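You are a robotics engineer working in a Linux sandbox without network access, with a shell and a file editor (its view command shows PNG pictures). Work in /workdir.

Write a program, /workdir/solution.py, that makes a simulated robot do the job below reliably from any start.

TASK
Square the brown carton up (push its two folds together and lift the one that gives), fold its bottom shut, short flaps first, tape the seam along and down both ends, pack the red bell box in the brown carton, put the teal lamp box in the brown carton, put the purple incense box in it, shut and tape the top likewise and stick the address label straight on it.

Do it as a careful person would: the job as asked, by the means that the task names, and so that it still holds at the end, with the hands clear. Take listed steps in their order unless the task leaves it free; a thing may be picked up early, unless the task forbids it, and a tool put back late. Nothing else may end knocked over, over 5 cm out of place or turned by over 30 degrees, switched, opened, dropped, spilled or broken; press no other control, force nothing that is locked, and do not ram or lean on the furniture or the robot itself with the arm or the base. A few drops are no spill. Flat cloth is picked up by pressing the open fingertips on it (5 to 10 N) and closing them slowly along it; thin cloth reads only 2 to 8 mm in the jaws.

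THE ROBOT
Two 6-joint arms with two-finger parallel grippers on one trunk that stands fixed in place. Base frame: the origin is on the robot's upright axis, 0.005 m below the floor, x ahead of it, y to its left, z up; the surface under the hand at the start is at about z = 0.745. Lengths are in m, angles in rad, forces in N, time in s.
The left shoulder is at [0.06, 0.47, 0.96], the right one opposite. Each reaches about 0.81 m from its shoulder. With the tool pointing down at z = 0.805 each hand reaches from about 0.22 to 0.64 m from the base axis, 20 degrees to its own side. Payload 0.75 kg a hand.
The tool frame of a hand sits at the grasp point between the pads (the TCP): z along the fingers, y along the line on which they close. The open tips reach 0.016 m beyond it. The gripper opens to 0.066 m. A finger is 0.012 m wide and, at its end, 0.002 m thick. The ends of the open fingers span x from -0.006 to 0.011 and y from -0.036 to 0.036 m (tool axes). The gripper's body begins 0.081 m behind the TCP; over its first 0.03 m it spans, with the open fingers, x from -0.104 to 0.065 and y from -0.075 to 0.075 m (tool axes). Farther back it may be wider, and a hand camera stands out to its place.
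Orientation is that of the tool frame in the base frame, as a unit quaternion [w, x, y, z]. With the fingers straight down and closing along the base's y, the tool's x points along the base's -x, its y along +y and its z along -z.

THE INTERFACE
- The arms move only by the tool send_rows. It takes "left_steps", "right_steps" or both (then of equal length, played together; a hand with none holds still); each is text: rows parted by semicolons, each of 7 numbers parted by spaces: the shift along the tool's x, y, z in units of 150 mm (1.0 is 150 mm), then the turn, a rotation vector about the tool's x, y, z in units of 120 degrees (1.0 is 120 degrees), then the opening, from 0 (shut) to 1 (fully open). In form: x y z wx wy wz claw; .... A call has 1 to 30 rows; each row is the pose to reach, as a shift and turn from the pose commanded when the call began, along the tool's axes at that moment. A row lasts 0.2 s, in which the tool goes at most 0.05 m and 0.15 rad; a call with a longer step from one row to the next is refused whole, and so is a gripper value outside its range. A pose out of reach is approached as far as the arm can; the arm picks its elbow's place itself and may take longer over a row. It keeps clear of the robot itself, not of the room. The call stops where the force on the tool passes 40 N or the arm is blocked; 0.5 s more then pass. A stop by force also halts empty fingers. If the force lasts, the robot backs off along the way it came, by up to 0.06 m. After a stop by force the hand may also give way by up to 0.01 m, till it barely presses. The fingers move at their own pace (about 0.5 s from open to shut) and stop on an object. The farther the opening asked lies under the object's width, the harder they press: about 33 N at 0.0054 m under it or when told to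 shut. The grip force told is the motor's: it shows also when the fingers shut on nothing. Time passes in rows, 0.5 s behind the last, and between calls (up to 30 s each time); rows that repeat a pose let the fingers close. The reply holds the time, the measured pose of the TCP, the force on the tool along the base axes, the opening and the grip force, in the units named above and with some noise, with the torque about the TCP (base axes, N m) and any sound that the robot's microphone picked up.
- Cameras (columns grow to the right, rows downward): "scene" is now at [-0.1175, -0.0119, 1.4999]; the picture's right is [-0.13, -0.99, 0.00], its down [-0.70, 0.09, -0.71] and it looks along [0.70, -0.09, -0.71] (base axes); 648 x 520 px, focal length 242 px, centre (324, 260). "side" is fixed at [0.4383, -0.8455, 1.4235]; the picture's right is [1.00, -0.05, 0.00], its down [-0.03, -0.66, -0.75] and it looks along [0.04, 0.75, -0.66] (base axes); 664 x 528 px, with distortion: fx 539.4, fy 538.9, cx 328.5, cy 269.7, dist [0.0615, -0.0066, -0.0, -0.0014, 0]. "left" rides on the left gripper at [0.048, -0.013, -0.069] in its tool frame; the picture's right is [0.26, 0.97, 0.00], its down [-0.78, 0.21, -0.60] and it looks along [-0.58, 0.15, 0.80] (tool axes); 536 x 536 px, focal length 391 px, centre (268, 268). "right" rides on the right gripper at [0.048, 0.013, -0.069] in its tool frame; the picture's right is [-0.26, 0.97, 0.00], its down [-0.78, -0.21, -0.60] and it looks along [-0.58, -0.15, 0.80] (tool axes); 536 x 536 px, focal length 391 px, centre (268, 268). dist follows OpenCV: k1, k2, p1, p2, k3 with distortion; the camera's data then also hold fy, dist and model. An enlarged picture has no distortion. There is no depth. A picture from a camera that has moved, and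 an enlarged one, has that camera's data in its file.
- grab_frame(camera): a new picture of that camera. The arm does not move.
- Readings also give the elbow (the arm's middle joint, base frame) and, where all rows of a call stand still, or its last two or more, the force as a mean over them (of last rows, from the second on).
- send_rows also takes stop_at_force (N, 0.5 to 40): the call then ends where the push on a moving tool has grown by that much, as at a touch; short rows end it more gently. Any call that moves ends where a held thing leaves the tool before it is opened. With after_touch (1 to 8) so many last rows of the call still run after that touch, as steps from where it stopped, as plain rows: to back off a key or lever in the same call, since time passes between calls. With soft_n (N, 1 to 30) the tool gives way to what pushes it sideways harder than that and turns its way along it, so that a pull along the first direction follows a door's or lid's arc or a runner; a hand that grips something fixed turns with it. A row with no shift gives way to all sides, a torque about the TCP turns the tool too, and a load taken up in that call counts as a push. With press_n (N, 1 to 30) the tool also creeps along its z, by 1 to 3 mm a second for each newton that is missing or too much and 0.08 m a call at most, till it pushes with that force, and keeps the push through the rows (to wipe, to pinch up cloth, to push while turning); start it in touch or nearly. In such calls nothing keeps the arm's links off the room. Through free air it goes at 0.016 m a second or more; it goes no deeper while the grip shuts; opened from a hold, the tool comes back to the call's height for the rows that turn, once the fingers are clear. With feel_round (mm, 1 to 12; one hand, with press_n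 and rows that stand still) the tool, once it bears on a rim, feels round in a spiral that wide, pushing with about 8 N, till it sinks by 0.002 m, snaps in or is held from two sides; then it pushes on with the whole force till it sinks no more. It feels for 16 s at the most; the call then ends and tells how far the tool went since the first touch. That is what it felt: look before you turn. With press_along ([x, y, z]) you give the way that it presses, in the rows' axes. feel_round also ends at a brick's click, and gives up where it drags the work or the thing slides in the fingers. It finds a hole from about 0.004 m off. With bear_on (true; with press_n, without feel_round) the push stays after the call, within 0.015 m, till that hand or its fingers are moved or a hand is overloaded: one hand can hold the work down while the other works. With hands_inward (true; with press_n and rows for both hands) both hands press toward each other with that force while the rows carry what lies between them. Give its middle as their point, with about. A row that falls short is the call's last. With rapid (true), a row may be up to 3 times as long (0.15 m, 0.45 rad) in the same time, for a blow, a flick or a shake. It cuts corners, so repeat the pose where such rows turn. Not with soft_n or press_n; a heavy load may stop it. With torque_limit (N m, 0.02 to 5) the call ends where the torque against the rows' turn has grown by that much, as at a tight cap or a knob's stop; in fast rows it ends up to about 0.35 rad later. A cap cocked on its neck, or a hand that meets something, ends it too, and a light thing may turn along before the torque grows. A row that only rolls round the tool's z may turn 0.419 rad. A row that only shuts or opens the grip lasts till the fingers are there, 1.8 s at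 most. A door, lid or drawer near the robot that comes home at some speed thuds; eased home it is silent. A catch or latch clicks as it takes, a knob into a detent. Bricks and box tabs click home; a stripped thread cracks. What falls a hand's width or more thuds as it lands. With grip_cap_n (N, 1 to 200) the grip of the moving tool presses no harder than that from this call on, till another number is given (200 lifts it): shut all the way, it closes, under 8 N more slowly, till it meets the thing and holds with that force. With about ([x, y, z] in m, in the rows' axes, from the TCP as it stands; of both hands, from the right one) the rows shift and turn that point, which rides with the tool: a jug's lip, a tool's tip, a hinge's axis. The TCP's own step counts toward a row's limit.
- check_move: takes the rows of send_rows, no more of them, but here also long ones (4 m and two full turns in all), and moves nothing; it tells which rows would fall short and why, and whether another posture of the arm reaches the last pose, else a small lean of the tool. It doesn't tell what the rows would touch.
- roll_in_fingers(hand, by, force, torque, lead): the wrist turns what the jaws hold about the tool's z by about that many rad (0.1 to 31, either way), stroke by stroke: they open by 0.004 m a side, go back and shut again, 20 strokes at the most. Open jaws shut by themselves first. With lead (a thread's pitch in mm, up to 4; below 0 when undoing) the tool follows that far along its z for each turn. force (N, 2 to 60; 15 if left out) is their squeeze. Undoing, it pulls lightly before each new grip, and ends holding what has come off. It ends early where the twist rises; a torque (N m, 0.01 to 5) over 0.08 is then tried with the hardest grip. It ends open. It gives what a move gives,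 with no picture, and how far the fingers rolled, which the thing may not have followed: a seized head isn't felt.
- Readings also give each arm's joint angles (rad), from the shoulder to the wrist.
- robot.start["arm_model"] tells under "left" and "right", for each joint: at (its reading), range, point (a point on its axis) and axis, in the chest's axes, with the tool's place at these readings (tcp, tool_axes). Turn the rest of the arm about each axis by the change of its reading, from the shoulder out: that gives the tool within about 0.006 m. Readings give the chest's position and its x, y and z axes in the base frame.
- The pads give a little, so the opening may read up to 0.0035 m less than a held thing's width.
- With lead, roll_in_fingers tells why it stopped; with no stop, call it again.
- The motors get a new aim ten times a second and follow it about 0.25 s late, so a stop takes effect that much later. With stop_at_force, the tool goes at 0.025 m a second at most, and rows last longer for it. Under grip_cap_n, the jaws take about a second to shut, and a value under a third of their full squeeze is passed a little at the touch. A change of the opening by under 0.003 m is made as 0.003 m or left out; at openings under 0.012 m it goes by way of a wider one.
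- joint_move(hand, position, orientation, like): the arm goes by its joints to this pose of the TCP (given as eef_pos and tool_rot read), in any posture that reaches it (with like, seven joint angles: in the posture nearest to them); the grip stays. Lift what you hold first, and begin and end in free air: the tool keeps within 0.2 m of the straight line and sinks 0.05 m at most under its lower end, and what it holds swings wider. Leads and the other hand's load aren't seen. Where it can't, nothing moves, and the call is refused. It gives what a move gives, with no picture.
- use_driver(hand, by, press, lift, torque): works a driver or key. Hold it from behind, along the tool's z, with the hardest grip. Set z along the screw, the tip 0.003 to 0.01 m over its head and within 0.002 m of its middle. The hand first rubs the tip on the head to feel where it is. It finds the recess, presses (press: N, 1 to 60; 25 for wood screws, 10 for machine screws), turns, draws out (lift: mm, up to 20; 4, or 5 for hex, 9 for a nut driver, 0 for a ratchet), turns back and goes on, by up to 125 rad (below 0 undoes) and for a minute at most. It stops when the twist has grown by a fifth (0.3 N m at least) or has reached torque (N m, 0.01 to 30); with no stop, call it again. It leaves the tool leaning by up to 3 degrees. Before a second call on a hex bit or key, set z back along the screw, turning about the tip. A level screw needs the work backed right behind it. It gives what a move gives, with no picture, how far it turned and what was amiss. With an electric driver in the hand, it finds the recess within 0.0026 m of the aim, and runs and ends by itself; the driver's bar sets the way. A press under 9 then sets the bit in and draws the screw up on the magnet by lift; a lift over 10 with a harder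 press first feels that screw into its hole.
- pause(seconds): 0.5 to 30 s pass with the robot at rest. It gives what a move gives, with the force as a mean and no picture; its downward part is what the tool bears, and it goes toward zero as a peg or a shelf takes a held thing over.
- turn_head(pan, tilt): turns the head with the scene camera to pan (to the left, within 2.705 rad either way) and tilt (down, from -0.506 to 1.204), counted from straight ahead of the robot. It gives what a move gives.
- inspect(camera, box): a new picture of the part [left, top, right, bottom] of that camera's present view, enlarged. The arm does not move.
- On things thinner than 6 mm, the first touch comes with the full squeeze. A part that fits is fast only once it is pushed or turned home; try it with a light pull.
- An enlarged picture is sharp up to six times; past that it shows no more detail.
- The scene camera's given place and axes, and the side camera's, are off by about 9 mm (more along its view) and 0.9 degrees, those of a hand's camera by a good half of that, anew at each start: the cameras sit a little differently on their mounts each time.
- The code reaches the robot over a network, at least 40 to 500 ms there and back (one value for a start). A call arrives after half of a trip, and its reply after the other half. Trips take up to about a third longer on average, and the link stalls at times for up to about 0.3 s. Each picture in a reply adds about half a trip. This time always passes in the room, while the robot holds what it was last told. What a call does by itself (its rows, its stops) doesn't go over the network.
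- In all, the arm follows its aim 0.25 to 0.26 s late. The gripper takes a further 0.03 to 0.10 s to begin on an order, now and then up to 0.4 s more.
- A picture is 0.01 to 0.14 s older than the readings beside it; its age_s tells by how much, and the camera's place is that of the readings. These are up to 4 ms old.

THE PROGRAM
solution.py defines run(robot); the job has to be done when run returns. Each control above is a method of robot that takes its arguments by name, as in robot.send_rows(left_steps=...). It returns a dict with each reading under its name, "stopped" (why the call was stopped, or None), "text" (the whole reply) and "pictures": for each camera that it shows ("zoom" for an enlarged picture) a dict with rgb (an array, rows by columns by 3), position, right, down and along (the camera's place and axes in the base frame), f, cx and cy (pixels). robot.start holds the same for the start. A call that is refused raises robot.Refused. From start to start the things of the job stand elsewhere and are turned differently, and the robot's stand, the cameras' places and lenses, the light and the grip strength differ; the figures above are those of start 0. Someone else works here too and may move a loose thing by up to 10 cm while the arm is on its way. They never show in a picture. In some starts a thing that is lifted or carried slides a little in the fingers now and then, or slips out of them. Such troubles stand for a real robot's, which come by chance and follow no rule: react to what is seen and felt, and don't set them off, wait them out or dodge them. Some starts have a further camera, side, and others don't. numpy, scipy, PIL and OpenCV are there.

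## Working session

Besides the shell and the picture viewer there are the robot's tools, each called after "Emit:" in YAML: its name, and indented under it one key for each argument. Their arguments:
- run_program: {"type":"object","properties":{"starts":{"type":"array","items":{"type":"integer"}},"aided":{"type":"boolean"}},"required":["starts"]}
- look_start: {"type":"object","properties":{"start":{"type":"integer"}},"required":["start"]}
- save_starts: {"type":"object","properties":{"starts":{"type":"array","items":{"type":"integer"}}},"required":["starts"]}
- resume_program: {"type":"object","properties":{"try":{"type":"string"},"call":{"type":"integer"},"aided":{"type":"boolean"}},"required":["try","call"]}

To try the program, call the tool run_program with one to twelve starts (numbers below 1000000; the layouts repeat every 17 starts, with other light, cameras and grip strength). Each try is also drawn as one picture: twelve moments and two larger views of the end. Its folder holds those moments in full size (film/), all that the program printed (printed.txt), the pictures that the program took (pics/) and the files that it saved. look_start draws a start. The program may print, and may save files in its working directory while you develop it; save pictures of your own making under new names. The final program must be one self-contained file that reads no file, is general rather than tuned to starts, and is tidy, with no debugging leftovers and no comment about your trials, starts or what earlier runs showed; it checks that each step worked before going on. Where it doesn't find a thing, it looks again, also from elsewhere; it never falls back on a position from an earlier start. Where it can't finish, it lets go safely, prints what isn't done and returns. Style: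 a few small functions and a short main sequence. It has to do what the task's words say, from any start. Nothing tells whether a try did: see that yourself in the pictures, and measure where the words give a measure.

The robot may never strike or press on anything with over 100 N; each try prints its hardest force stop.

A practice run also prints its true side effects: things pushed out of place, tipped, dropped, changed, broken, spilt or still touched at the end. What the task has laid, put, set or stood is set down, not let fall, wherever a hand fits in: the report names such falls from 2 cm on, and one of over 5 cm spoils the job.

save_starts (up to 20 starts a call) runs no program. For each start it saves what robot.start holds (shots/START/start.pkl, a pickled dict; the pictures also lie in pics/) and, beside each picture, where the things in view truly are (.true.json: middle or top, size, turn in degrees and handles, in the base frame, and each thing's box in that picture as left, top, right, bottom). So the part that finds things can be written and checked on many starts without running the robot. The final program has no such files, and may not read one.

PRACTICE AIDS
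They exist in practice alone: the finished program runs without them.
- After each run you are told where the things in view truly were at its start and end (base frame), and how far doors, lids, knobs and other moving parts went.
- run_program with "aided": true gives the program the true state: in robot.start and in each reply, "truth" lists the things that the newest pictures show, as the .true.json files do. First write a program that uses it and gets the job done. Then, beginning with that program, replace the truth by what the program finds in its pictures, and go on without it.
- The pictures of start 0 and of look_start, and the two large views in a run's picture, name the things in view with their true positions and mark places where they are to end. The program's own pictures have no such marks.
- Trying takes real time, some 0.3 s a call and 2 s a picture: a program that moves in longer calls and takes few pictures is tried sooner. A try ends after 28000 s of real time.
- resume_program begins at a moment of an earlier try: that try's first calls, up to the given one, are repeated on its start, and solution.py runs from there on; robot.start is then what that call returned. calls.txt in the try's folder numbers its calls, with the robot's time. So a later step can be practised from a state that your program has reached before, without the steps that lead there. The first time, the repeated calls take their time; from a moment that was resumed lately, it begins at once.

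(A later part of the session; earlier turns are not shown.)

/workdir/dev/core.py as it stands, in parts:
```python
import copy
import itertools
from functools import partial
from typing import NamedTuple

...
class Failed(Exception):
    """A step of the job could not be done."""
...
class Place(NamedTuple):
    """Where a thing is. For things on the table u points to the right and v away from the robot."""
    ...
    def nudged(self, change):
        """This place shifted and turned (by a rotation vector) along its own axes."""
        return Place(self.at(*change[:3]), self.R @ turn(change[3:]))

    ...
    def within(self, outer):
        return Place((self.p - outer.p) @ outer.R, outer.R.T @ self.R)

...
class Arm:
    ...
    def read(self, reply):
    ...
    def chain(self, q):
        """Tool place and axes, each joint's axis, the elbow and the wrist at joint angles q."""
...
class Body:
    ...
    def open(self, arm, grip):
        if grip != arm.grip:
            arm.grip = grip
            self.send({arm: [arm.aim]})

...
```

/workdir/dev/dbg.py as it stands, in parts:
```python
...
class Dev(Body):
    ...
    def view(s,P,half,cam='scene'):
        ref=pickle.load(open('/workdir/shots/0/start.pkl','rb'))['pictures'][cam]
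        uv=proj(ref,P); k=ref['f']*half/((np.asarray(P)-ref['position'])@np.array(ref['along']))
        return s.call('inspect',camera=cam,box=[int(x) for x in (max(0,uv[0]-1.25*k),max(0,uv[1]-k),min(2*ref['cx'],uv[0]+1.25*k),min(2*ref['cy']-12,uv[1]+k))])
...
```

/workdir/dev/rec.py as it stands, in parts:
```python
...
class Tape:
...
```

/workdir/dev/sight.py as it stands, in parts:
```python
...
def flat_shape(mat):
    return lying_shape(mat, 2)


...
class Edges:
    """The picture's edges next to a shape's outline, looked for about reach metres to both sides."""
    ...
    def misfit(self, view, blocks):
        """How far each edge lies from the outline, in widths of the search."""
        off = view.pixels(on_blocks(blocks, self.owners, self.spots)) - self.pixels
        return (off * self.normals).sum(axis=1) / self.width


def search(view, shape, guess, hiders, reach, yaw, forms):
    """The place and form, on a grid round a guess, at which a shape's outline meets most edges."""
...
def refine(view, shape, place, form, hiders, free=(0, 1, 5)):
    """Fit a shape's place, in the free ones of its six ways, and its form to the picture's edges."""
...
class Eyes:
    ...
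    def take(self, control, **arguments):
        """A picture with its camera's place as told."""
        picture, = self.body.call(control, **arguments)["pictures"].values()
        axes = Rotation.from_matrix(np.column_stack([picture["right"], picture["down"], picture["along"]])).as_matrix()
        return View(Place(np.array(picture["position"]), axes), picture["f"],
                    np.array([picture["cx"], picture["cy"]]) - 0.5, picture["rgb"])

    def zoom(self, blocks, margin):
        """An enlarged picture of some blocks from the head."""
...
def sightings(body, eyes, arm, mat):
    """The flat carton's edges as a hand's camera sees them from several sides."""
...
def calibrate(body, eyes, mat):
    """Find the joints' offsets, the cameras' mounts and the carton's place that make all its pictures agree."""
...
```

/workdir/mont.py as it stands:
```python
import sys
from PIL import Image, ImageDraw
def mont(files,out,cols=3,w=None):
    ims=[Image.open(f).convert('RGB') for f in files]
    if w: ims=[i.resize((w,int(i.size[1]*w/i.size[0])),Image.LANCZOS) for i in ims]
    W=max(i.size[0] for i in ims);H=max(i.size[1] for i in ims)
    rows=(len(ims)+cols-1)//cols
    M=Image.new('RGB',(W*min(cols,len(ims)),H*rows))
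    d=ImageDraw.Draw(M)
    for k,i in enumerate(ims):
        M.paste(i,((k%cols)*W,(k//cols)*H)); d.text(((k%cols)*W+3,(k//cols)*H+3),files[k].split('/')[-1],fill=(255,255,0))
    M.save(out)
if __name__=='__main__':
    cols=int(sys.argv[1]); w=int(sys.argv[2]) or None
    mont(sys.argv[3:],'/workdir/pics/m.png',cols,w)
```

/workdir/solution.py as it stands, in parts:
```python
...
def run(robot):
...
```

```bash
cd /workdir && cat dev/sight.py && cat solution.py && cat dev/rec.py && cat show.sh
```

```text
from core import *

# ---------------------------------------------------------------- shapes of the things, as lists of blocks

# The carton: half its inner length and width, half a wall's height, a flap's length, the card.
LONG, WIDE, HALF, FLAP, CARD = 0.12, 0.085, 0.0507, 0.086, 0.0035
OPEN, SHUT, UNKNOWN = (0,) * 4, (90,) * 4, (None,) * 4
BOARD = 0.012
# In the gun's axes (from the middle of its handle: toward the roller, toward the roll, up as it lies).
ROLL, ROLLER, ROLLER_RADIUS = np.array([0.113, 0.0225, 0]), np.array([0.234, -0.033, 0]), 0.0125


class Item(NamedTuple):
    name: str
    size: tuple
    hue: float


ITEMS = [Item("red bell box", (0.05, 0.05, 0.075), 355), Item("teal lamp box", (0.052, 0.052, 0.06), 180),
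         Item("purple incense box", (0.13, 0.042, 0.036), 285)]


def standing(place, length, width, height):
    return place.block((-length / 2, -width / 2, 0), (length / 2, width / 2, height))


def ring(place, radius):
    return [place.turned(Z, angle).block((-0.004, radius, 0), (0.004, radius, 0)) for angle in range(0, 360, 20)]


def carton_shape(top, angle=90, upper=OPEN, lower=OPEN):
    """top is the middle of the opening, angle that of the near left corner. Flaps count near, right, far, left."""
    blocks, slant = [], WIDE * rot(Z, angle) @ X
    for k, (middle, heading) in enumerate([(-slant, 0), (LONG * X, angle), (slant, 180), (-LONG * X, 180 + angle)]):
        wall = top.shifted(*middle[:2], -HALF, heading).shifted(0, -CARD / 2)
        half, hinge = (WIDE, HALF - 0.004) if k % 2 else (LONG, HALF)
        blocks.append(wall.block((-half, -CARD / 2, -hinge), (half, CARD / 2, hinge)))
        for end, fold in ((1, upper[k]), (-1, lower[k])):
            if fold is not None:
                flap = wall.shifted(0, 0, end * hinge).turned(X, end * (90 - fold))
                blocks.append(flap.block((0.003 - half, 0, -CARD / 2), (half - 0.003, FLAP, CARD / 2)))
    return blocks


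def lying_shape(mat, angle=90, upper=OPEN, lower=OPEN):
    """The carton on its side with an opening toward the robot. mat is the table under the lowest wall's middle."""
    rise = WIDE * rot(Y, -angle) @ X
    return carton_shape(mat.shifted(rise[0], -HALF, CARD + rise[2]).turned(X, 90), angle, upper, lower)


def flat_shape(mat):
    return lying_shape(mat, 2)


def board_shape(board):
    return [standing(board, 0.2, 0.32, BOARD), *label_shape(board.shifted(0, -0.096, 0.087))]


def label_shape(label):
    return [standing(label, 0.076, 0.114, 0), standing(label.shifted(0, 0.026, -0.075), 0.118, 0.116, 0.074)]


def gun_shape(gun):
    face = gun.shifted(*ROLL + 0.024 * Z)
    return [gun.block((-0.058, -0.01, -0.015), (0.058, 0.01, 0.015)), *ring(face, 0.0575), *ring(face, 0.04),
            *ring(gun.shifted(*ROLLER + 0.025 * Z), ROLLER_RADIUS)]


# ---------------------------------------------------------------- sight

class View(NamedTuple):
    """A picture with its camera: place (axes right, down, along), focal length and centre."""
    place: Place
    f: float
    centre: np.ndarray
    rgb: np.ndarray

    def pixels(self, points):
        seen = (points - self.place.p) @ self.place.R
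        return self.centre + self.f * seen[..., :2] / np.maximum(seen[..., 2:], 0.01)

    def scale(self, point):
        """Pixels to a metre at a point."""
        return self.f / ((point - self.place.p) @ self.place.R[:, 2])

    def slopes(self, blur):
        """The colours' change from pixel to pixel, across and down, as a share of the brightness there."""
        soft = cv2.GaussianBlur(self.rgb.astype(np.float32), (0, 0), blur)
        light = cv2.GaussianBlur(soft.sum(axis=2), (0, 0), 20)[..., None] + 40
        return [slope / light for slope in np.gradient(soft, axis=(1, 0))]

    def patch(self, hue, around, reach):
        """The middle of the largest patch of a hue within reach of a point, taken to lie at that point's height."""
        hsv = cv2.cvtColor(cv2.blur(self.rgb, (3, 3)).astype(np.float32), cv2.COLOR_RGB2HSV)
        rows, columns = np.indices(hsv.shape[:2])
        rays = np.dstack([columns - self.centre[0], rows - self.centre[1], 0 * rows + self.f]) @ self.place.R.T
        points = self.place.p + rays * (around[2] - self.place.p[2]) / np.minimum(rays[..., 2:], -1)
        mask = (np.abs((hsv[..., 0] - hue + 180) % 360 - 180) < (12 if hue > 340 else 35)) & (hsv[..., 1] > 0.35)
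        mask &= (hsv[..., 2] > 30) & (norm(points - around) < reach)
        size = 1 + int(0.008 * self.scale(around))
        count, patches = cv2.connectedComponents(cv2.dilate(cv2.medianBlur(mask.astype(np.uint8), 3), np.ones((size, size))))
        areas = np.bincount(patches[mask], minlength=count + 1)[1:]
        if areas.max() > (0.02 * self.scale(around)) ** 2:
            return points[mask & (patches == areas.argmax() + 1)].mean(axis=0)


def outline(view, blocks, hiders):
    """Points on the blocks' edges that the camera sees, with the edges' normals in the picture and their blocks."""
    spots = []
    for k, (_, _, half) in enumerate(blocks):
        for along, corner in itertools.product(range(3), [(0, 1, 1), (0, 1, -1), (0, -1, 1), (0, -1, -1)]):
            count = int(half[along] / 0.003)
            spots += [(k, along, *np.roll(np.r_[(2 * n + 1) / count - 1, corner[1:]], along) * half) for n in range(count)]
    spots = np.unique(spots, axis=0)
    owners, along, spots = spots[:, 0].astype(int), spots[:, 1].astype(int), spots[:, 2:]
    points = on_blocks(blocks, owners, spots)
    middles, axes, halves = map(np.array, zip(*blocks, *hiders))
    inside = np.einsum("nbi,bij->nbj", points[:, None] - middles, axes)
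    toward = np.einsum("ni,bij->nbj", view.place.p - points, axes) + 1e-9
    hull = np.sign(toward) * (halves - 0.0002)
    hidden = np.maximum(((-hull - inside) / toward).max(axis=2), 0) < np.minimum(((hull - inside) / toward).min(axis=2), 1)
    joined = (np.abs(inside) < halves + 0.0002).all(axis=2)[:, :len(blocks)].sum(axis=1) > 1
    pixels = view.pixels(points)
    normals = unit(view.pixels(points + 0.001 * axes[owners, :, along]) - pixels)[:, ::-1] * [1, -1]
    shown = ~hidden.any(axis=1) & ~joined & ((pixels > 3) & (pixels < np.array(view.rgb.shape[1::-1]) - 4)).all(axis=1)
    return owners[shown], spots[shown], normals[shown]


def on_blocks(blocks, owners, spots):
    middles, axes, _ = map(np.array, zip(*blocks))
    return middles[owners] + np.einsum("nij,nj->ni", axes[owners], spots)


class Edges:
    """The picture's edges next to a shape's outline, looked for about reach metres to both sides."""

    def __init__(self, view, blocks, hiders, reach):
        owners, spots, normals = outline(view, blocks, hiders)
        if len(spots) < 20:
            raise Failed("a thing is hidden from the camera")
        points = on_blocks(blocks, owners, spots)
        steps = np.linspace(-2.5, 2.5, 101)
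        self.width = max(reach * view.scale(points.mean(axis=0)), 1.0)
        lines = view.pixels(points)[:, None] + self.width * steps[:, None] * normals[:, None]
        across, down = (cv2.remap(slope, lines.astype(np.float32), None, cv2.INTER_CUBIC)
                        for slope in view.slopes(0.8 + self.width / 10))
        strength = norm(across * normals[:, None, :1] + down * normals[:, None, 1:])
        peaks = (strength > 0.003) & (strength >= np.roll(strength, 1, 1)) & (strength >= np.roll(strength, -1, 1))
        appeal = peaks * np.sqrt(strength) * np.exp(-steps ** 2 / 2) * (np.abs(steps) < 2.4)
        found = appeal.any(axis=1)
        self.sought, self.owners, self.spots, self.normals = len(spots), owners[found], spots[found], normals[found]
        self.pixels = lines[found, appeal[found].argmax(axis=1)]

    def misfit(self, view, blocks):
        """How far each edge lies from the outline, in widths of the search."""
        off = view.pixels(on_blocks(blocks, self.owners, self.spots)) - self.pixels
        return (off * self.normals).sum(axis=1) / self.width


def search(view, shape, guess, hiders, reach, yaw, forms):
    """The place and form, on a grid round a guess, at which a shape's outline meets most edges."""
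    scale = view.scale(guess.p)
    across, down = view.slopes(max(1.0, 0.0012 * scale))
    spread = np.ones((1 + 2 * round(0.0015 * scale),) * 2)
    planes = np.array([np.pad(cv2.dilate(np.tanh(norm(across * np.cos(a) + down * np.sin(a)) * scale / 30), spread), 1)
                       for a in np.arange(8) * np.pi / 8])
    steps = np.arange(-reach, reach + 0.002, 0.004)
    shifts = np.array([(u, v, 0) for u in steps for v in steps])
    best = (-1, guess, forms[0])
    for form in forms:
        blocks = shape(guess, *form)
        owners, spots, normals = outline(view, blocks, hiders)
        some = slice(None, None, 1 + len(spots) // 250)
        points = (on_blocks(blocks, owners[some], spots[some]) - guess.p) @ guess.R
        angles = np.arctan2(normals[some, 1], normals[some, 0])
        for turned in np.linspace(-yaw, yaw, 1 + 2 * round(yaw / 1.5)) if len(points) else []:
            pixels = view.pixels(guess.p + (points @ rot(Z, turned).T + shifts[:, None]) @ guess.R.T)
            columns, rows = np.clip(pixels + 1.5, 0, np.array(planes.shape[:0:-1]) - 1).astype(int).T
            scores = planes[np.round((angles - np.radians(turned)) * 8 / np.pi).astype(int)[:, None] % 8, rows, columns].mean(axis=0)
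            if scores.max() > best[0]:
                best = scores.max(), guess.shifted(*shifts[scores.argmax()], turned), form
    return best[1:]


def refine(view, shape, place, form, hiders, free=(0, 1, 5)):
    """Fit a shape's place, in the free ones of its six ways, and its form to the picture's edges."""
    def changed(x):
        return place.nudged(x[:len(free)] @ np.eye(6)[list(free)]), *(form + 100 * x[len(free):])

    x = np.zeros(len(free) + len(form))
    for reach in (0.006, 0.006, 0.003, 0.0015, 0.001) if len(free) == 6 else (0.003, 0.0015, 0.001):
        edges = Edges(view, shape(*changed(x)), hiders, reach)
        x = least_squares(lambda x: np.r_[edges.misfit(view, shape(*changed(x))), x], x, loss="cauchy", f_scale=0.5).x
    share = (np.abs(edges.misfit(view, shape(*changed(x)))) < 1).sum() / edges.sought
    return changed(x), share, edges


class Eyes:
    """The cameras, with what is known of how they sit on their mounts."""

    def __init__(self, body):
        self.body = body
        self.mounts = {camera: np.zeros(6) for camera in ("scene", "left", "right")}
        self.face(-0.2, 0.9)

    def face(self, pan, tilt):
        self.body.call("turn_head", pan=pan, tilt=tilt)
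        self.wide = self.take("grab_frame", camera="scene")

    def take(self, control, **arguments):
        """A picture with its camera's place as told."""
        picture, = self.body.call(control, **arguments)["pictures"].values()
        axes = Rotation.from_matrix(np.column_stack([picture["right"], picture["down"], picture["along"]])).as_matrix()
        return View(Place(np.array(picture["position"]), axes), picture["f"],
                    np.array([picture["cx"], picture["cy"]]) - 0.5, picture["rgb"])

    def zoom(self, blocks, margin):
        """An enlarged picture of some blocks from the head."""
        corners = [middle + axes @ ((half + margin) * signs) for middle, axes, half in blocks
                   for signs in itertools.product((-1, 1), repeat=3)]
        pixels, size = self.wide.pixels(np.array(corners)), np.array(self.wide.rgb.shape[1::-1])
        half = size / 2 * np.clip((np.ptp(pixels, axis=0) / size).max(), 0.15, 1)
        middle = np.clip((pixels.min(axis=0) + pixels.max(axis=0)) / 2, half, size - half)
        view = self.take("inspect", camera="scene", box=np.r_[middle - half, middle + half].astype(int).tolist())
        return view._replace(place=view.place.nudged(self.mounts["scene"]))

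    def hiders(self):
        balls = [zip(centres[0], radii) for arm in (self.body.left, self.body.right)
                 for centres, radii in [arm.balls(arm.q[None] + arm.offsets, loaded=False)]]
        return [self.body.blocks["platform"]] + [(c, np.eye(3), np.full(3, r)) for c, r in itertools.chain(*balls)]

    def fit(self, shape, guess, reach, yaw, forms=((),)):
        """A thing's place and form near a guess, and the share of its outline that the picture bears out."""
        view, hiders = self.zoom(shape(guess, *forms[0]) + shape(guess, *forms[-1]), reach), self.hiders()
        found, share, edges = refine(view, shape, *search(view, shape, guess, hiders, reach, yaw, forms), hiders)
        self.last = view, edges
        return found, share


# ---------------------------------------------------------------- calibration

def viewpoints(body, arm, camera, target, count=9):
    """Joint angles, far apart from each other, at which a hand's camera looks at a point."""
    chance, hand, found = np.random.default_rng(1), arm.told.within(camera), []
    for _ in range(500):
        sight = rot(Z, chance.uniform(0, 360)) @ rot(X, chance.uniform(0, 45)) @ -Z
        p, R = Place(target - chance.uniform(0.33, 0.44) * sight, frame(sight, X)).turned(Z, chance.uniform(0, 360)) @ hand
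        q = arm.posture([Way(p, R, 1)])[None]
        if arm.room(p[None], R[None], q) > 0.02 and body.gaps(arm, q) > 0.06 and abs(q[0, 4]) > 0.3:
            found.append(q[0])
    chosen, weights = [arm.target], np.array([3, 3, 3, 1, 2, 0.7])
    for _ in range(min(count, len(found))):
        chosen.append(max(found, key=lambda q: norm(weights * (chosen - q)).min()))
    return sorted(chosen[1:], key=lambda q: q[5])


def sightings(body, eyes, arm, mat):
    """The flat carton's edges as a hand's camera sees them from several sides."""
    camera = eyes.take("grab_frame", camera=arm.name).place
    for q in viewpoints(body, arm, camera, mat.at(WIDE, 0)):
        body.swing(arm, q)
        view, hiders = eyes.take("grab_frame", camera=arm.name), eyes.hiders()
        _, share, edges = refine(view, flat_shape, *search(view, flat_shape, mat, hiders, 0.06, 9, [()]), hiders, range(6))
        if share > 0.35:
            yield arm, arm.q, view.place.within(arm.told), view, edges
    body.park(arm)


def calibrate(body, eyes, mat):
    """Find the joints' offsets, the cameras' mounts and the carton's place that make all its pictures agree."""
    overview, outlines = eyes.last
    seen = [*sightings(body, eyes, body.right, mat), *sightings(body, eyes, body.left, mat)]
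    if len(seen) < 14:
        raise Failed("the hands' cameras do not see the carton")
    spreads = np.array([[0.05] * 6] * 2 + [[0.005] * 3 + [0.006] * 3] * 2 + [[0.008] * 3 + [0.012] * 3, [1, 1, 1, 0, 0, 1]])

    def misfits(x):
        body.left.offsets, body.right.offsets, *mounts, change = x.reshape(6, 6) * spreads
        eyes.mounts = dict(zip(("left", "right", "scene"), mounts))
        blocks = flat_shape(mat.nudged(change))
        parts = [outlines.misfit(overview._replace(place=overview.place.nudged(mounts[2])), blocks)]
        for arm, q, mount, view, edges in seen:
            camera = Place(*arm.chain(q + arm.offsets)[:2]) @ mount.nudged(eyes.mounts[arm.name])
            parts.append(edges.misfit(view._replace(place=camera), blocks))
        return np.concatenate(parts)

    x = np.zeros(36)
    for slack in (20, 3, 0.5):
        x = least_squares(lambda x: np.r_[slack * np.arctan(misfits(x) / slack), 2 * x], x).x
    if np.median(np.abs(misfits(x))) > 1:
        raise Failed("the cameras disagree about the carton")
    for arm in (body.left, body.right):
        arm.target = arm.q + arm.offsets
    return mat.nudged(x[30:] * spreads[5])
import sys; sys.path.insert(0,'/workdir/dev')
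from rec import *
def run(robot):
    R=Rec(robot); body=Body(R); body.blocks['table']=Place(np.zeros(3),np.eye(3)).block((0.2,-1,0),(1.2,1,0.86))
    body.park(body.left); body.park(body.right); eyes=Eyes(body)
    rf=sight.refine
    def refine(view,shape,*a):
        out=rf(view,shape,*a); draw(view,shape(*out[0]),a[2],f'p/{R.n:03d}.png'); log(R.n,'share',round(out[1],2),out[2].sought); return out
    sight.refine=refine
    def cmp(tag,P,name,key='centre',mod=90):
        t=R.truth[name]; log(tag,((P.p-np.ravel(t[key]))*1000).round(1),round((az(P)-t['yaw']+45)%90-45,1))
    teal=eyes.wide.patch(ITEMS[1].hue,np.array([0.5,0.1,0.79]),0.35)
    (board,),_=eyes.fit(board_shape,Place(np.r_[teal[:2],0.745],rot(Z,-90)).shifted(-0.05,-0.044),0.03,20); cmp('board',board.shifted(0,0,.006),'order board')
    (mat,),_=eyes.fit(flat_shape,board.shifted(0.275,-0.035),0.07,24); cmp('mat',mat.shifted(0,0,.00175),'brown carton')
    body.blocks['sheet']=board.block((.1,.36,0),(.65,.5,.35))
    t0=time.process_time(); mat=calibrate(body,eyes,mat); cmp('mat',mat.shifted(0,0,.00175),'brown carton'); log('cpu',time.process_time()-t0)
    for a in (body.left,body.right): log(np.degrees(a.offsets).round(2))
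    for k,m in eyes.mounts.items(): log(k,(m[:3]*1000).round(1),np.degrees(m[3:]).round(2))
    (board,),_=eyes.fit(board_shape,Place(np.r_[board.p[:2],mat.p[2]],board.R),0.04,3); cmp('board',board.shifted(0,0,.006),'order board')
    (gun,),_=eyes.fit(gun_shape,board.shifted(0.7,-0.1,0.041,90),0.1,25); cmp('gun',gun,'red tape gun','handles')
    sight.refine=rf
"""Record / replay robot replies (practice only)."""
import pickle,os,time,copy
import numpy as np
from sight import *
import sight
np.set_printoptions(precision=4, suppress=True, linewidth=200)
def log(*a):
    with open('log.txt','a') as f: print(*a,file=f)
class Rec:
    def __init__(s,robot,n=0):
        s.robot,s.start,s.Refused,s.n,s.truth=robot,robot.start,robot.Refused,n,{}; s.f=open('replies.pkl','wb'); s.keep('start',{},s.start)
    def keep(s,name,k,r):
        if s.f: pickle.dump((name,k,r),s.f); s.f.flush()
        s.time=r.get('time_s',getattr(s,'time',0))
        for t in r.get('truth') or []: s.truth[t['name']]=dict(t,n=s.n)
    time=0
    def __getattr__(s,name):
        if name.startswith('_'): raise AttributeError(name)
        def f(**k):
            try: r=getattr(s.robot,name)(**k)
            except s.Refused as e: log(f'[{s.n}] REFUSED',name,e); raise
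            s.n+=1; s.keep(name,k,r)
            extra=[l for l in r['text'].split('\n') if not l.startswith(('left_','right_','chest','head pan','time_s','left joints allow','right joints allow','taken','stops so far','stopped in')) and 'of its own' not in l]
            if extra or r['stopped']: log(f'[{s.n}] {name}:',r['stopped'],extra)
            return r
        return f
class Tape:
    Refused=KeyError
    def __init__(s,run):
        s.all=[]; f=open(f'/workdir/runs/{run}/replies.pkl','rb')
        try:
            while 1: s.all.append(pickle.load(f))
        except EOFError: pass
        s.start=s.all[0][2]; s.i=0
    def __getattr__(s,name):
        if name.startswith('_'): raise AttributeError(name)
        def f(**k):
            pic=lambda n:n in('inspect','grab_frame')
            if pic(name):
                s.i+=1
                while not pic(s.all[s.i][0]): s.i+=1
                return s.all[s.i][2]
            while s.i+1<len(s.all) and not pic(s.all[s.i+1][0]): s.i+=1
            return next(r for n,_,r in s.all[s.i::-1] if not pic(n))
        return f
def az(P): return np.degrees(np.arctan2(P.R[1,0],P.R[0,0]))
def draw(view,blocks,hiders,name,edges=None):
    im=np.ascontiguousarray(view.rgb[...,::-1]); o,sp,n=outline(view,blocks,hiders)
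    for p in view.pixels(on_blocks(blocks,o,sp)): cv2.circle(im,tuple((p*16).astype(int).tolist()),12,(255,0,0),-1,cv2.LINE_AA,4)
    os.makedirs(os.path.dirname(name),exist_ok=True); cv2.imwrite(name,im)
#!/bin/bash
cd /workdir; d=$(ls -d runs/* | tail -1); cat $d/log.txt | cut -c1-400; rm -f pics/m.png; ls $d/p >/dev/null 2>&1 && python3 mont.py ${1:-3} ${2:-520} $d/p/*.png
```

```bash
cd /workdir && cat dev/stages.py
```

```text
from core import *

# ---------------------------------------------------------------- flaps

# The carton: half its length and width between the walls, half a wall's height, a flap, the card.
LONG, WIDE, HALF, FLAP, CARD = 0.122, 0.0865, 0.051, 0.0855, 0.0033


def fold_short(body, top, bender):
    """Push both short flaps down against each other. top is the middle of the opening."""
    ways = {}
    for arm in (body.left, body.right):
        inward = arm.side * top.u
        ways[arm] = [tips(top.at(-arm.side * LONG, 0, -0.004) + rot(arm.side * top.v, angle) @ (radius * Z - gap * inward),
                          aimed(inward, pitch), 1, SLOW)
                     for angle, radius, gap, pitch in [(0, 0.075, 0.03, 40), (0, 0.068, 0.004, 40), (20, 0.068, 0.004, 45),
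                                                       (45, 0.066, 0.004, 50), (70, 0.062, 0.004, 55), (98, 0.052, 0.004, 60)]]
        body.enter(arm, ways[arm])
    body.move(ways)
    body.wait(5)
    holder = body.other(bender)
    body.go(holder, holding_short(top, holder))
    body.go(bender, bender.goal.moved(0.05 * Z - 0.02 * bender.side * top.u, STEADY))


def holding_short(top, arm):
    return tips(top.at(-arm.side * 0.078, -arm.side * 0.04, -0.01), aimed(arm.side * top.u, 48), 0, SLOW)


def overbend(body, top, arm):
    """Squeeze a short flap against its wall, so that it springs back no farther than level."""
    astride = tips(top.at(-arm.side * 0.1125, 0.035, -0.039), rot(top.u, 20) @ frame(-Z, -top.u), 0.8, SLOW)
    body.go(arm, astride.moved(0.1 * Z), astride)
    body.open(arm, 0.36)
    body.wait(10)
    body.go(arm, astride.moved(0.09 * Z, SLOW), astride.moved(0.13 * Z - 0.08 * arm.side * top.u))


def on_long_flap(top, arm, far, pitch, angle, grip, out=0.095):
    """The hand at its own end of the far (1) or near (-1) long flap, which is folded by angle."""
    fold = rot(far * top.u, angle)
    point = top.at(-arm.side * out, far * WIDE) + fold @ (0.062 * Z)
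    return tips(point, fold @ aimed(arm.side * top.u, pitch), grip, SLOW)


def fold_long(body, top, arm, pitch, angle):
    """Pinch the near (left hand) or far (right hand) long flap by its end and fold it."""
    at = partial(on_long_flap, top, arm, -arm.side, pitch)
    ways = [at(0, 0.5, 0.15), at(0, 0.5)] + [at(part, 0) for part in np.linspace(0, angle, 5)[1:]]
    body.enter(arm, ways)
    body.go(arm, *ways)
    return at


def fold_near(body, top, pitch, angle):
    at = fold_long(body, top, body.left, pitch, angle)
    body.wait(8)
    body.go(body.left, at(0.8 * angle, 0), at(0.58 * angle, 0), at(0.58 * angle, 0.5, 0.15))


def slide(body, top, goal):
    """Slide the standing carton over the table by its upright near flap."""
    arm = body.right
    ways = [on_long_flap(place, arm, -1, 28, 0, grip, out)
            for place, grip, out in [(top, 0.5, 0.15), (top, 0.5, 0.07), (goal, 0, 0.07), (goal, 0.5, 0.14)]]
    body.enter(arm, ways)
    body.go(arm, *ways)


def hold_shut(body, top, on_far_flap):
    """The open left hand takes both long flaps over from the right hand and presses them shut."""
    R = aimed(top.u, 24)
    ways = [tips(top.at(-0.065, -0.018, 0.09), R, 1), tips(top.at(-0.065, -0.016, 0.045), R, 1, SLOW),
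            tips(top.at(-0.065, 0, 0.022), R, 1, SLOW), tips(top.at(-0.065, 0, 0.006), R, 1, SLOW, -10 * Z)]
    body.enter(body.left, ways)
    body.go(body.left, *ways[:3])
    body.go(body.right, on_far_flap(73, 0), on_far_flap(73, 0.25, 0.16))
    body.go(body.left, ways[3])


# ---------------------------------------------------------------- tape

# In the gun's axes (from the middle of its handle: toward the roller, toward the roll, up as it lies).
ROLLER, ROLLER_RADIUS = np.array([0.234, -0.033, 0]), 0.0125
GUN_BALLS = np.array([[-0.045, 0, 0, 0.02], [0.02, 0, 0, 0.02], [0.17, -0.015, 0, 0.034], [0.21, -0.02, 0, 0.034]]
                     + [[0.113 + 0.026 * np.cos(a), 0.0225 + 0.026 * np.sin(a), 0, 0.034] for a in np.arange(6) * np.pi / 3])


def carry(arm, gun):
    """Note how the gun sits in the tool's axes."""
    arm.gun, arm.weight = gun, 4.0
    arm.load = np.column_stack([gun.p + GUN_BALLS[:, :3] @ gun.R.T, GUN_BALLS[:, 3]])


def held_gun(droop):
    R = rot(Y, -droop) @ np.diag([1.0, -1, -1])
    return Place(np.array([0.003, 0, 0.012]) - R @ [0.035, 0, -0.008], R)


def on_handle(gun, grip):
    return tips(gun.at(0.035, 0, -0.012), aimed(-gun.u, 90), grip, SLOW)


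def take_gun(body, gun):
    arm, grasp = body.right, on_handle(gun, 0.8)
    body.enter(arm, [grasp.moved(0.08 * Z), grasp])
    body.go(arm, grasp)
    body.open(arm, 0)
    carry(arm, held_gun(25))
    body.go(arm, arm.goal.moved(0.06 * Z, SLOW), arm.goal.moved(0.2 * Z, STEADY))


def plumb_gun(body, top):
    """Let the gun swing in a light grip till it hangs nose down."""
    arm = body.right
    body.enter(arm, [tips(np.r_[top.at(0.25, 0)[:2], 1.15], aimed(top.v, -10), 0)])
    body.send({arm: [arm.aim] * 10}, grip_cap_n=8)
    body.send({arm: [arm.aim] * 5}, grip_cap_n=200)
    carry(arm, held_gun(-10))


def rolling(arm, top, u, height, swing, push=np.zeros(3), pace=0.004):
    """The roller on the seam's plane, with the gun's nose swung toward the carton's right end."""
    R = rot(top.v, -swing) @ frame(-top.v, top.u) @ arm.gun.R.T
    return Way(top.at(u, 0, height + 0.002) - R @ arm.gun.at(*ROLLER), R, 0, pace, push)


def tape(body, top):
    """Lay one strip up the right end, along the seam and down the left end, while the left hand holds the flaps."""
    left, right = body.left, body.right
    wall = LONG + CARD / 2 + ROLLER_RADIUS - 0.002

    def roll(*arguments, **pace):
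        return rolling(right, top, *arguments, **pace)

    body.go(right, roll(0.22, 0.04, -20, pace=FAST), roll(wall + 0.03, -0.045, -65, pace=STEADY), roll(wall, -0.045, -65),
            roll(wall, -0.045, -65, -8 * top.u), roll(wall, -0.004, -65, -8 * top.u), roll(wall + 0.005, 0.02, -60),
            roll(0.118, 0.022, -8, pace=STEADY), roll(0.118, ROLLER_RADIUS, -8, -9 * Z), roll(0, ROLLER_RADIUS, -8, -9 * Z))
    body.go(left, left.goal.moved(0.04 * Z - 0.03 * top.u))
    body.park(left)
    body.go(right, roll(-0.118, ROLLER_RADIUS, -8, -9 * Z), roll(-0.122, 0.022, 0), roll(-wall, 0.022, 35, pace=STEADY),
            roll(-wall - 0.008, 0.002, 66, pace=STEADY))
    press = tips(top.at(-0.07, 0.068, 0.004), aimed(rot(Z, -35) @ top.u, 38) @ rot(Z, -30), 0, SLOW, -13 * Z)
    body.enter(left, [press.moved(0.04 * Z + 0.01 * top.v), press])
    body.go(left, press)
    body.go(right, roll(-wall, -0.003, 66, 8 * top.u), roll(-wall, -0.045, 66, 8 * top.u), roll(-wall - 0.012, -0.04, 66))
    body.go(left, press.moved(0.04 * Z + 0.01 * top.v))
    body.park(left)
    body.go(right, roll(-wall - 0.04, 0.02, 30, pace=STEADY), roll(-wall - 0.04, 0.09, 0, pace=STEADY))


def return_gun(body, gun):
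    arm, grasp = body.right, on_handle(gun, 0)
    carry(arm, held_gun(25))
    body.enter(arm, [grasp.moved(0.2 * Z), grasp])
    body.go(arm, grasp.moved(0.08 * Z, STEADY), grasp)
    arm.weight, arm.load = 0.0, np.zeros((0, 4))
    body.go(arm, on_handle(gun, 0.8).moved(0.1 * Z, STEADY))
```

```bash
cd /workdir && python3 - <<'E'
import re
s=open('dev/sight.py').read()
s=s.replace('''    def hiders(self):
        balls = [zip(centres[0], radii) for arm in (self.body.left, self.body.right)
                 for centres, radii in [arm.balls(arm.q[None] + arm.offsets, loaded=False)]]
        return [self.body.blocks["platform"]] + [(c, np.eye(3), np.full(3, r)) for c, r in itertools.chain(*balls)]
''','''    def hiders(self, view):
        """The robot's own parts, as blocks that may be in a camera's way."""
        balls = [ball for arm in (self.body.left, self.body.right)
                 for centres, radii in [arm.balls(arm.q[None] + arm.offsets, loaded=False)] for ball in zip(centres[0], radii)]
        return [self.body.blocks["platform"]] + [(centre, np.eye(3), np.full(3, 0.8 * radius)) for centre, radius in balls
                                                 if (centre - view.place.p) @ view.place.R[:, 2] > 1.5 * radius]
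''')
s=s.replace('''        view, hiders = self.zoom(shape(guess, *forms[0]) + shape(guess, *forms[-1]), reach), self.hiders()
''','''        view = self.zoom(shape(guess, *forms[0]) + shape(guess, *forms[-1]), reach)
        hiders = self.hiders(view)
''')
s=s.replace('''        view, hiders = eyes.take("grab_frame", camera=arm.name), eyes.hiders()
        _, share, edges = refine(view, flat_shape, *search(view, flat_shape, mat, hiders, 0.06, 9, [()]), hiders, range(6))
        if share > 0.35:
            yield arm, arm.q, view.place.within(arm.told), view, edges
''','''        view = eyes.take("grab_frame", camera=arm.name)
        hiders = eyes.hiders(view)
        with suppress(Failed):
            _, share, edges = refine(view, flat_shape, *search(view, flat_shape, mat, hiders, 0.06, 9, [()]), hiders, range(6))
            if share > 0.35:
                yield arm, arm.q, view.place.within(arm.told), view, edges
''')
open('dev/sight.py','w').write(s)
s=open('dev/core.py').read()
s=s.replace("import itertools\n","import itertools\nfrom contextlib import suppress\n")
open('dev/core.py','w').write(s)
E
```

```text
(no output)
```

Emit:
run_program:
  starts: [0]
  aided: true

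```text
start 0: the program ran to its end; ended at 179 s after 76 calls; force stops 0; side effects: none; picture: runs/068_start0/film.png
truly, at the start (base frame, m): brown carton middle [0.411, -0.132, 0.747], turned -82.0 degrees; red bell box middle [0.431, 0.189, 0.794], turned -82.0 degrees; brown carton inside top [0.367, -0.138, 0.833], turned -82.0 degrees; teal lamp box middle [0.445, 0.09, 0.787], turned -82.0 degrees; purple incense box middle [0.522, 0.151, 0.775], turned -82.0 degrees; address label middle [0.3, 0.12, 0.832], turned -82.0 degrees; label feeder middle [0.325, 0.124, 0.794], turned -82.0 degrees; order board middle [0.394, 0.133, 0.751], turned -82.0 degrees; brown carton back bottom flap middle [0.342, -0.313, 0.756], turned to 0.0 degrees (shut 90.0, open 0.0); brown carton front bottom flap middle [0.318, -0.145, 0.747], turned to 0.0 degrees (shut 90.0, open 0.0); brown carton back wall middle [0.435, -0.3, 0.756], turned to 178.0 degrees (shut 90.0, open 0.0); brown carton left bottom flap middle [0.317, -0.11, 0.753], turned to 0.0 degrees (shut 90.0, open 0.0); brown carton left wall middle [0.406, -0.097, 0.753], turned to 2.0 degrees (shut 90.0, open 0.0); brown carton right bottom flap middle [0.351, -0.348, 0.75], turned to -0.0 degrees (shut 90.0, open 0.0); brown carton right wall middle [0.44, -0.335, 0.75], turned to 2.0 degrees (shut 90.0, open 0.0); brown carton left top flap middle [0.495, -0.085, 0.753], turned to 0.0 degrees (shut 90.0, open 0.0)
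truly, at the end (base frame, m): red bell box middle [0.431, 0.189, 0.794], turned -82.0 degrees; brown carton inside top [0.367, -0.138, 0.833], turned -82.0 degrees; teal lamp box middle [0.445, 0.09, 0.787], turned -82.0 degrees; purple incense box middle [0.522, 0.151, 0.775], turned -82.0 degrees; address label middle [0.3, 0.12, 0.832], turned -82.0 degrees; red tape gun middle [0.454, -0.555, 0.786], turned 8.0 degrees; brown carton back wall middle [0.435, -0.3, 0.756], turned to 178.0 degrees (shut 90.0, open 0.0); brown carton right wall middle [0.44, -0.335, 0.75], turned to 2.0 degrees (shut 90.0, open 0.0); brown carton right top flap middle [0.529, -0.322, 0.75], turned to -0.0 degrees (shut 90.0, open 0.0); brown carton back top flap middle [0.528, -0.287, 0.756], turned to 0.0 degrees (shut 90.0, open 0.0); brown carton right bottom flap middle [0.351, -0.348, 0.75], turned to -0.0 degrees (shut 90.0, open 0.0); brown carton back bottom flap middle [0.342, -0.313, 0.756], turned to 0.0 degrees (shut 90.0, open 0.0); tape gun board middle [0.49, -0.55, 0.751], turned -82.0 degrees
truly, parts that move: brown carton back bottom flap turns from 90 (shut) to 0 (open) degrees: 0 at the start, 0 to 0 on the way, 0 at the end; brown carton front bottom flap turns from 90 (shut) to 0 (open) degrees: 0 at the start, 0 to 0 on the way, 0 at the end; brown carton back wall turns from 90 (shut) to 0 (open) degrees: 178 at the start, 178 to 178 on the way, 178 at the end; brown carton left bottom flap turns from 90 (shut) to 0 (open) degrees: 0 at the start, 0 to 0 on the way, 0 at the end; brown carton left wall turns from 90 (shut) to 0 (open) degrees: 2 at the start, 2 to 2 on the way, 2 at the end; brown carton right bottom flap turns from 90 (shut) to 0 (open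) degrees: -0 at the start, -0 to -0 on the way, -0 at the end; brown carton right wall turns from 90 (shut) to 0 (open) degrees: 2 at the start, 2 to 2 on the way, 2 at the end; brown carton left top flap turns from 90 (shut) to 0 (open) degrees: 0 at the start, 0 to 0 on the way, 0 at the end
```

```bash
cd /workdir && ./show.sh 5 380
```

```text
9 share 0.9 384
board [-3.4 -9.1  0. ] -0.5
10 share 0.73 517
mat [-4.1 -9.9 -0.2] -0.3
15 share 0.63 316
18 share 0.72 435
21 share 0.73 336
24 share 0.79 321
28 share 0.96 291
31 share 0.87 467
34 share 0.77 386
38 share 0.83 288
41 share 0.73 425
47 share 0.92 253
50 share 0.86 367
53 share 0.98 435
56 share 0.85 370
60 share 0.84 352
63 share 0.75 232
66 share 0.76 378
69 share 0.91 429
72 share 0.68 352
mat [-0.4 -0.1  1.2] -0.0
cpu 19.495635361
[-0.   -0.02 -0.43 -0.3   0.58 -4.47]
[-1.53 -0.39 -0.09  3.37  1.36 -1.09]
left [-3.7  1.8  2.6] [-0.14 -0.   -0.06]
right [-6.3  5.3  5.6] [-0.25 -0.4  -0.29]
scene [ 1.9 -0.3  0.4] [ 0.14 -0.77  0.02]
75 share 0.79 385
board [-0.4  0.1  1.4] -0.1
76 share 0.76 135
gun [-0.7  0.7  1.4] -0.2
```

```bash
cd /workdir && d=runs/068_start0/p && python3 mont.py 3 520 $d/010.png $d/015.png $d/047.png $d/072.png $d/075.png $d/076.png
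```

```text
(no output)
```

View /workdir/pics/m.png

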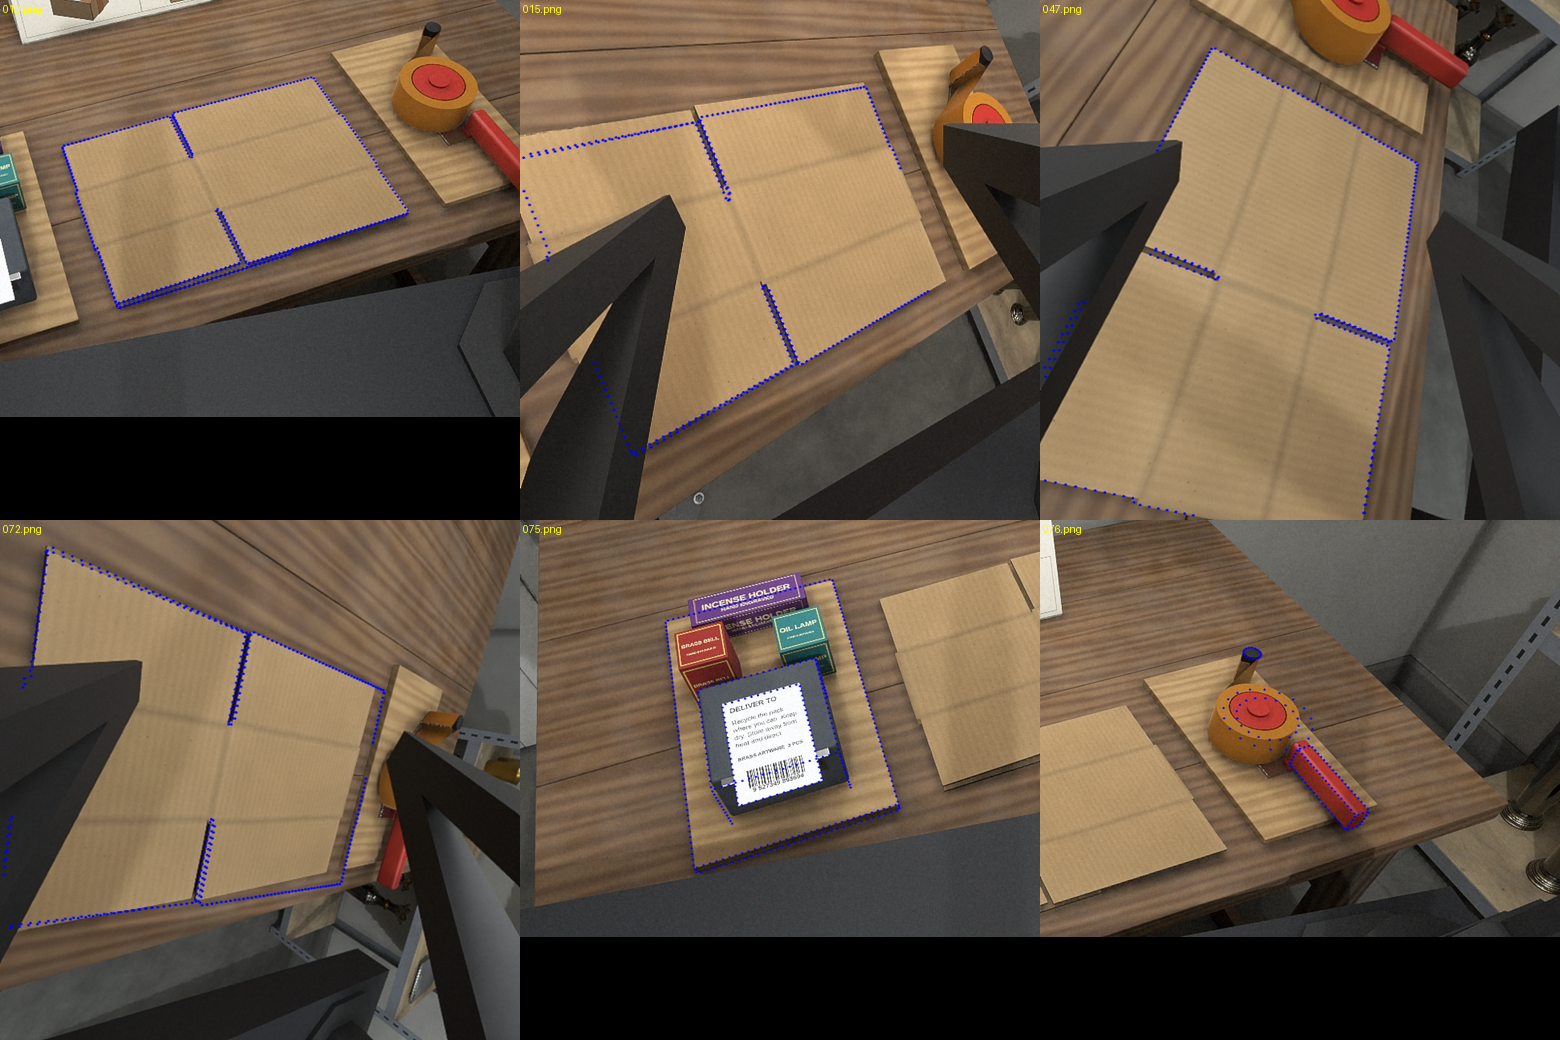

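```bash
cd /workdir && python3 - <<'E'
s=open('dev/sight.py').read()
a=s.index('def calibrate(')
s=s[:a]+'''def calibrate(body, eyes, mat):
    """Find the joints' offsets, the cameras' mounts and the carton's place that make all its pictures agree."""
    overview, outlines = eyes.last
    seen = [*sightings(body, eyes, body.right, mat), *sightings(body, eyes, body.left, mat)]
    if len(seen) < 14:
        raise Failed("the hands' cameras do not see the carton")
    spreads = np.array([[0.05] * 6] * 2 + [[0.005] * 3 + [0.006] * 3] * 2 + [[0.008] * 3 + [0.012] * 3, [1, 1, 1, 0, 0, 1]])

    def adopt(x):
        body.left.offsets, body.right.offsets, *mounts, change = x.reshape(6, 6) * spreads
        eyes.mounts = dict(zip(("left", "right", "scene"), mounts))
        views = [view._replace(place=Place(*arm.chain(q + arm.offsets)[:2]) @ mount.nudged(eyes.mounts[arm.name]))
                 for arm, q, mount, view, _ in seen]
        return views + [overview._replace(place=overview.place.nudged(mounts[2]))], flat_shape(mat.nudged(change))

    def misfits(x):
        views, blocks = adopt(x)
        return np.concatenate([found.misfit(view, blocks) for found, view in zip(edges, views)])

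    x, edges = np.zeros(36), [found for *_, found in seen] + [outlines]
    for slack, reach in [(20, None), (3, None), (0.5, 0.002), (0.5, 0.001), (0.5, None)]:
        x = least_squares(lambda x: np.r_[slack * np.arctan(misfits(x) / slack), 2 * x], x).x
        views, blocks = adopt(x)
        edges = [Edges(view, blocks, [], reach) for view in views] if reach else edges
    if np.median(np.abs(misfits(x))) > 1:
        raise Failed("the cameras disagree about the carton")
    for arm in (body.left, body.right):
        arm.target = arm.q + arm.offsets
    return mat.nudged(x[30:] * spreads[5])
'''
open('dev/sight.py','w').write(s)
E
mkdir -p /tmp/w && cd /tmp/w && rm -rf p log.txt && cat > /tmp/w/t.py <<'E'
import sys; sys.path.insert(0,'/workdir/dev'); sys.path.insert(0,'/workdir')
from rec import *
import solution
solution.run(Tape(sys.argv[1]))
E
time python3 t.py 068_start0; tail -12 log.txt; python3 - <<'E'
import sys; sys.path.insert(0,'/workdir/dev')
from rec import *
T=Tape('068_start0'); r=T.all[76][2]; im=r['pictures']['zoom']['rgb']; cv2.imwrite('/workdir/pics/m.png',cv2.resize(im[130:400,220:440,::-1],None,fx=4,fy=4,interpolation=cv2.INTER_CUBIC))
E
```

```text
72 share 0.68 352
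mat [-0.6  0.1  1.2] -0.0
cpu 31.27904463
[-0.01 -0.02 -0.42 -0.3   0.58 -4.47]
[-1.48 -0.44 -0.07  3.36  1.36 -0.98]
left [-3.7  1.7  2.5] [-0.15  0.   -0.05]
right [-5.7  5.5  5.7] [-0.22 -0.43 -0.31]
scene [ 1.7 -0.3  0.3] [ 0.13 -0.76  0.03]
75 share 0.79 385
board [-0.5  0.3  1.4] -0.1
76 share 0.74 135
gun [-0.9  0.9  1.4] -0.2
real	0m28.113s
user	0m34.407s
sys	0m0.513s
```

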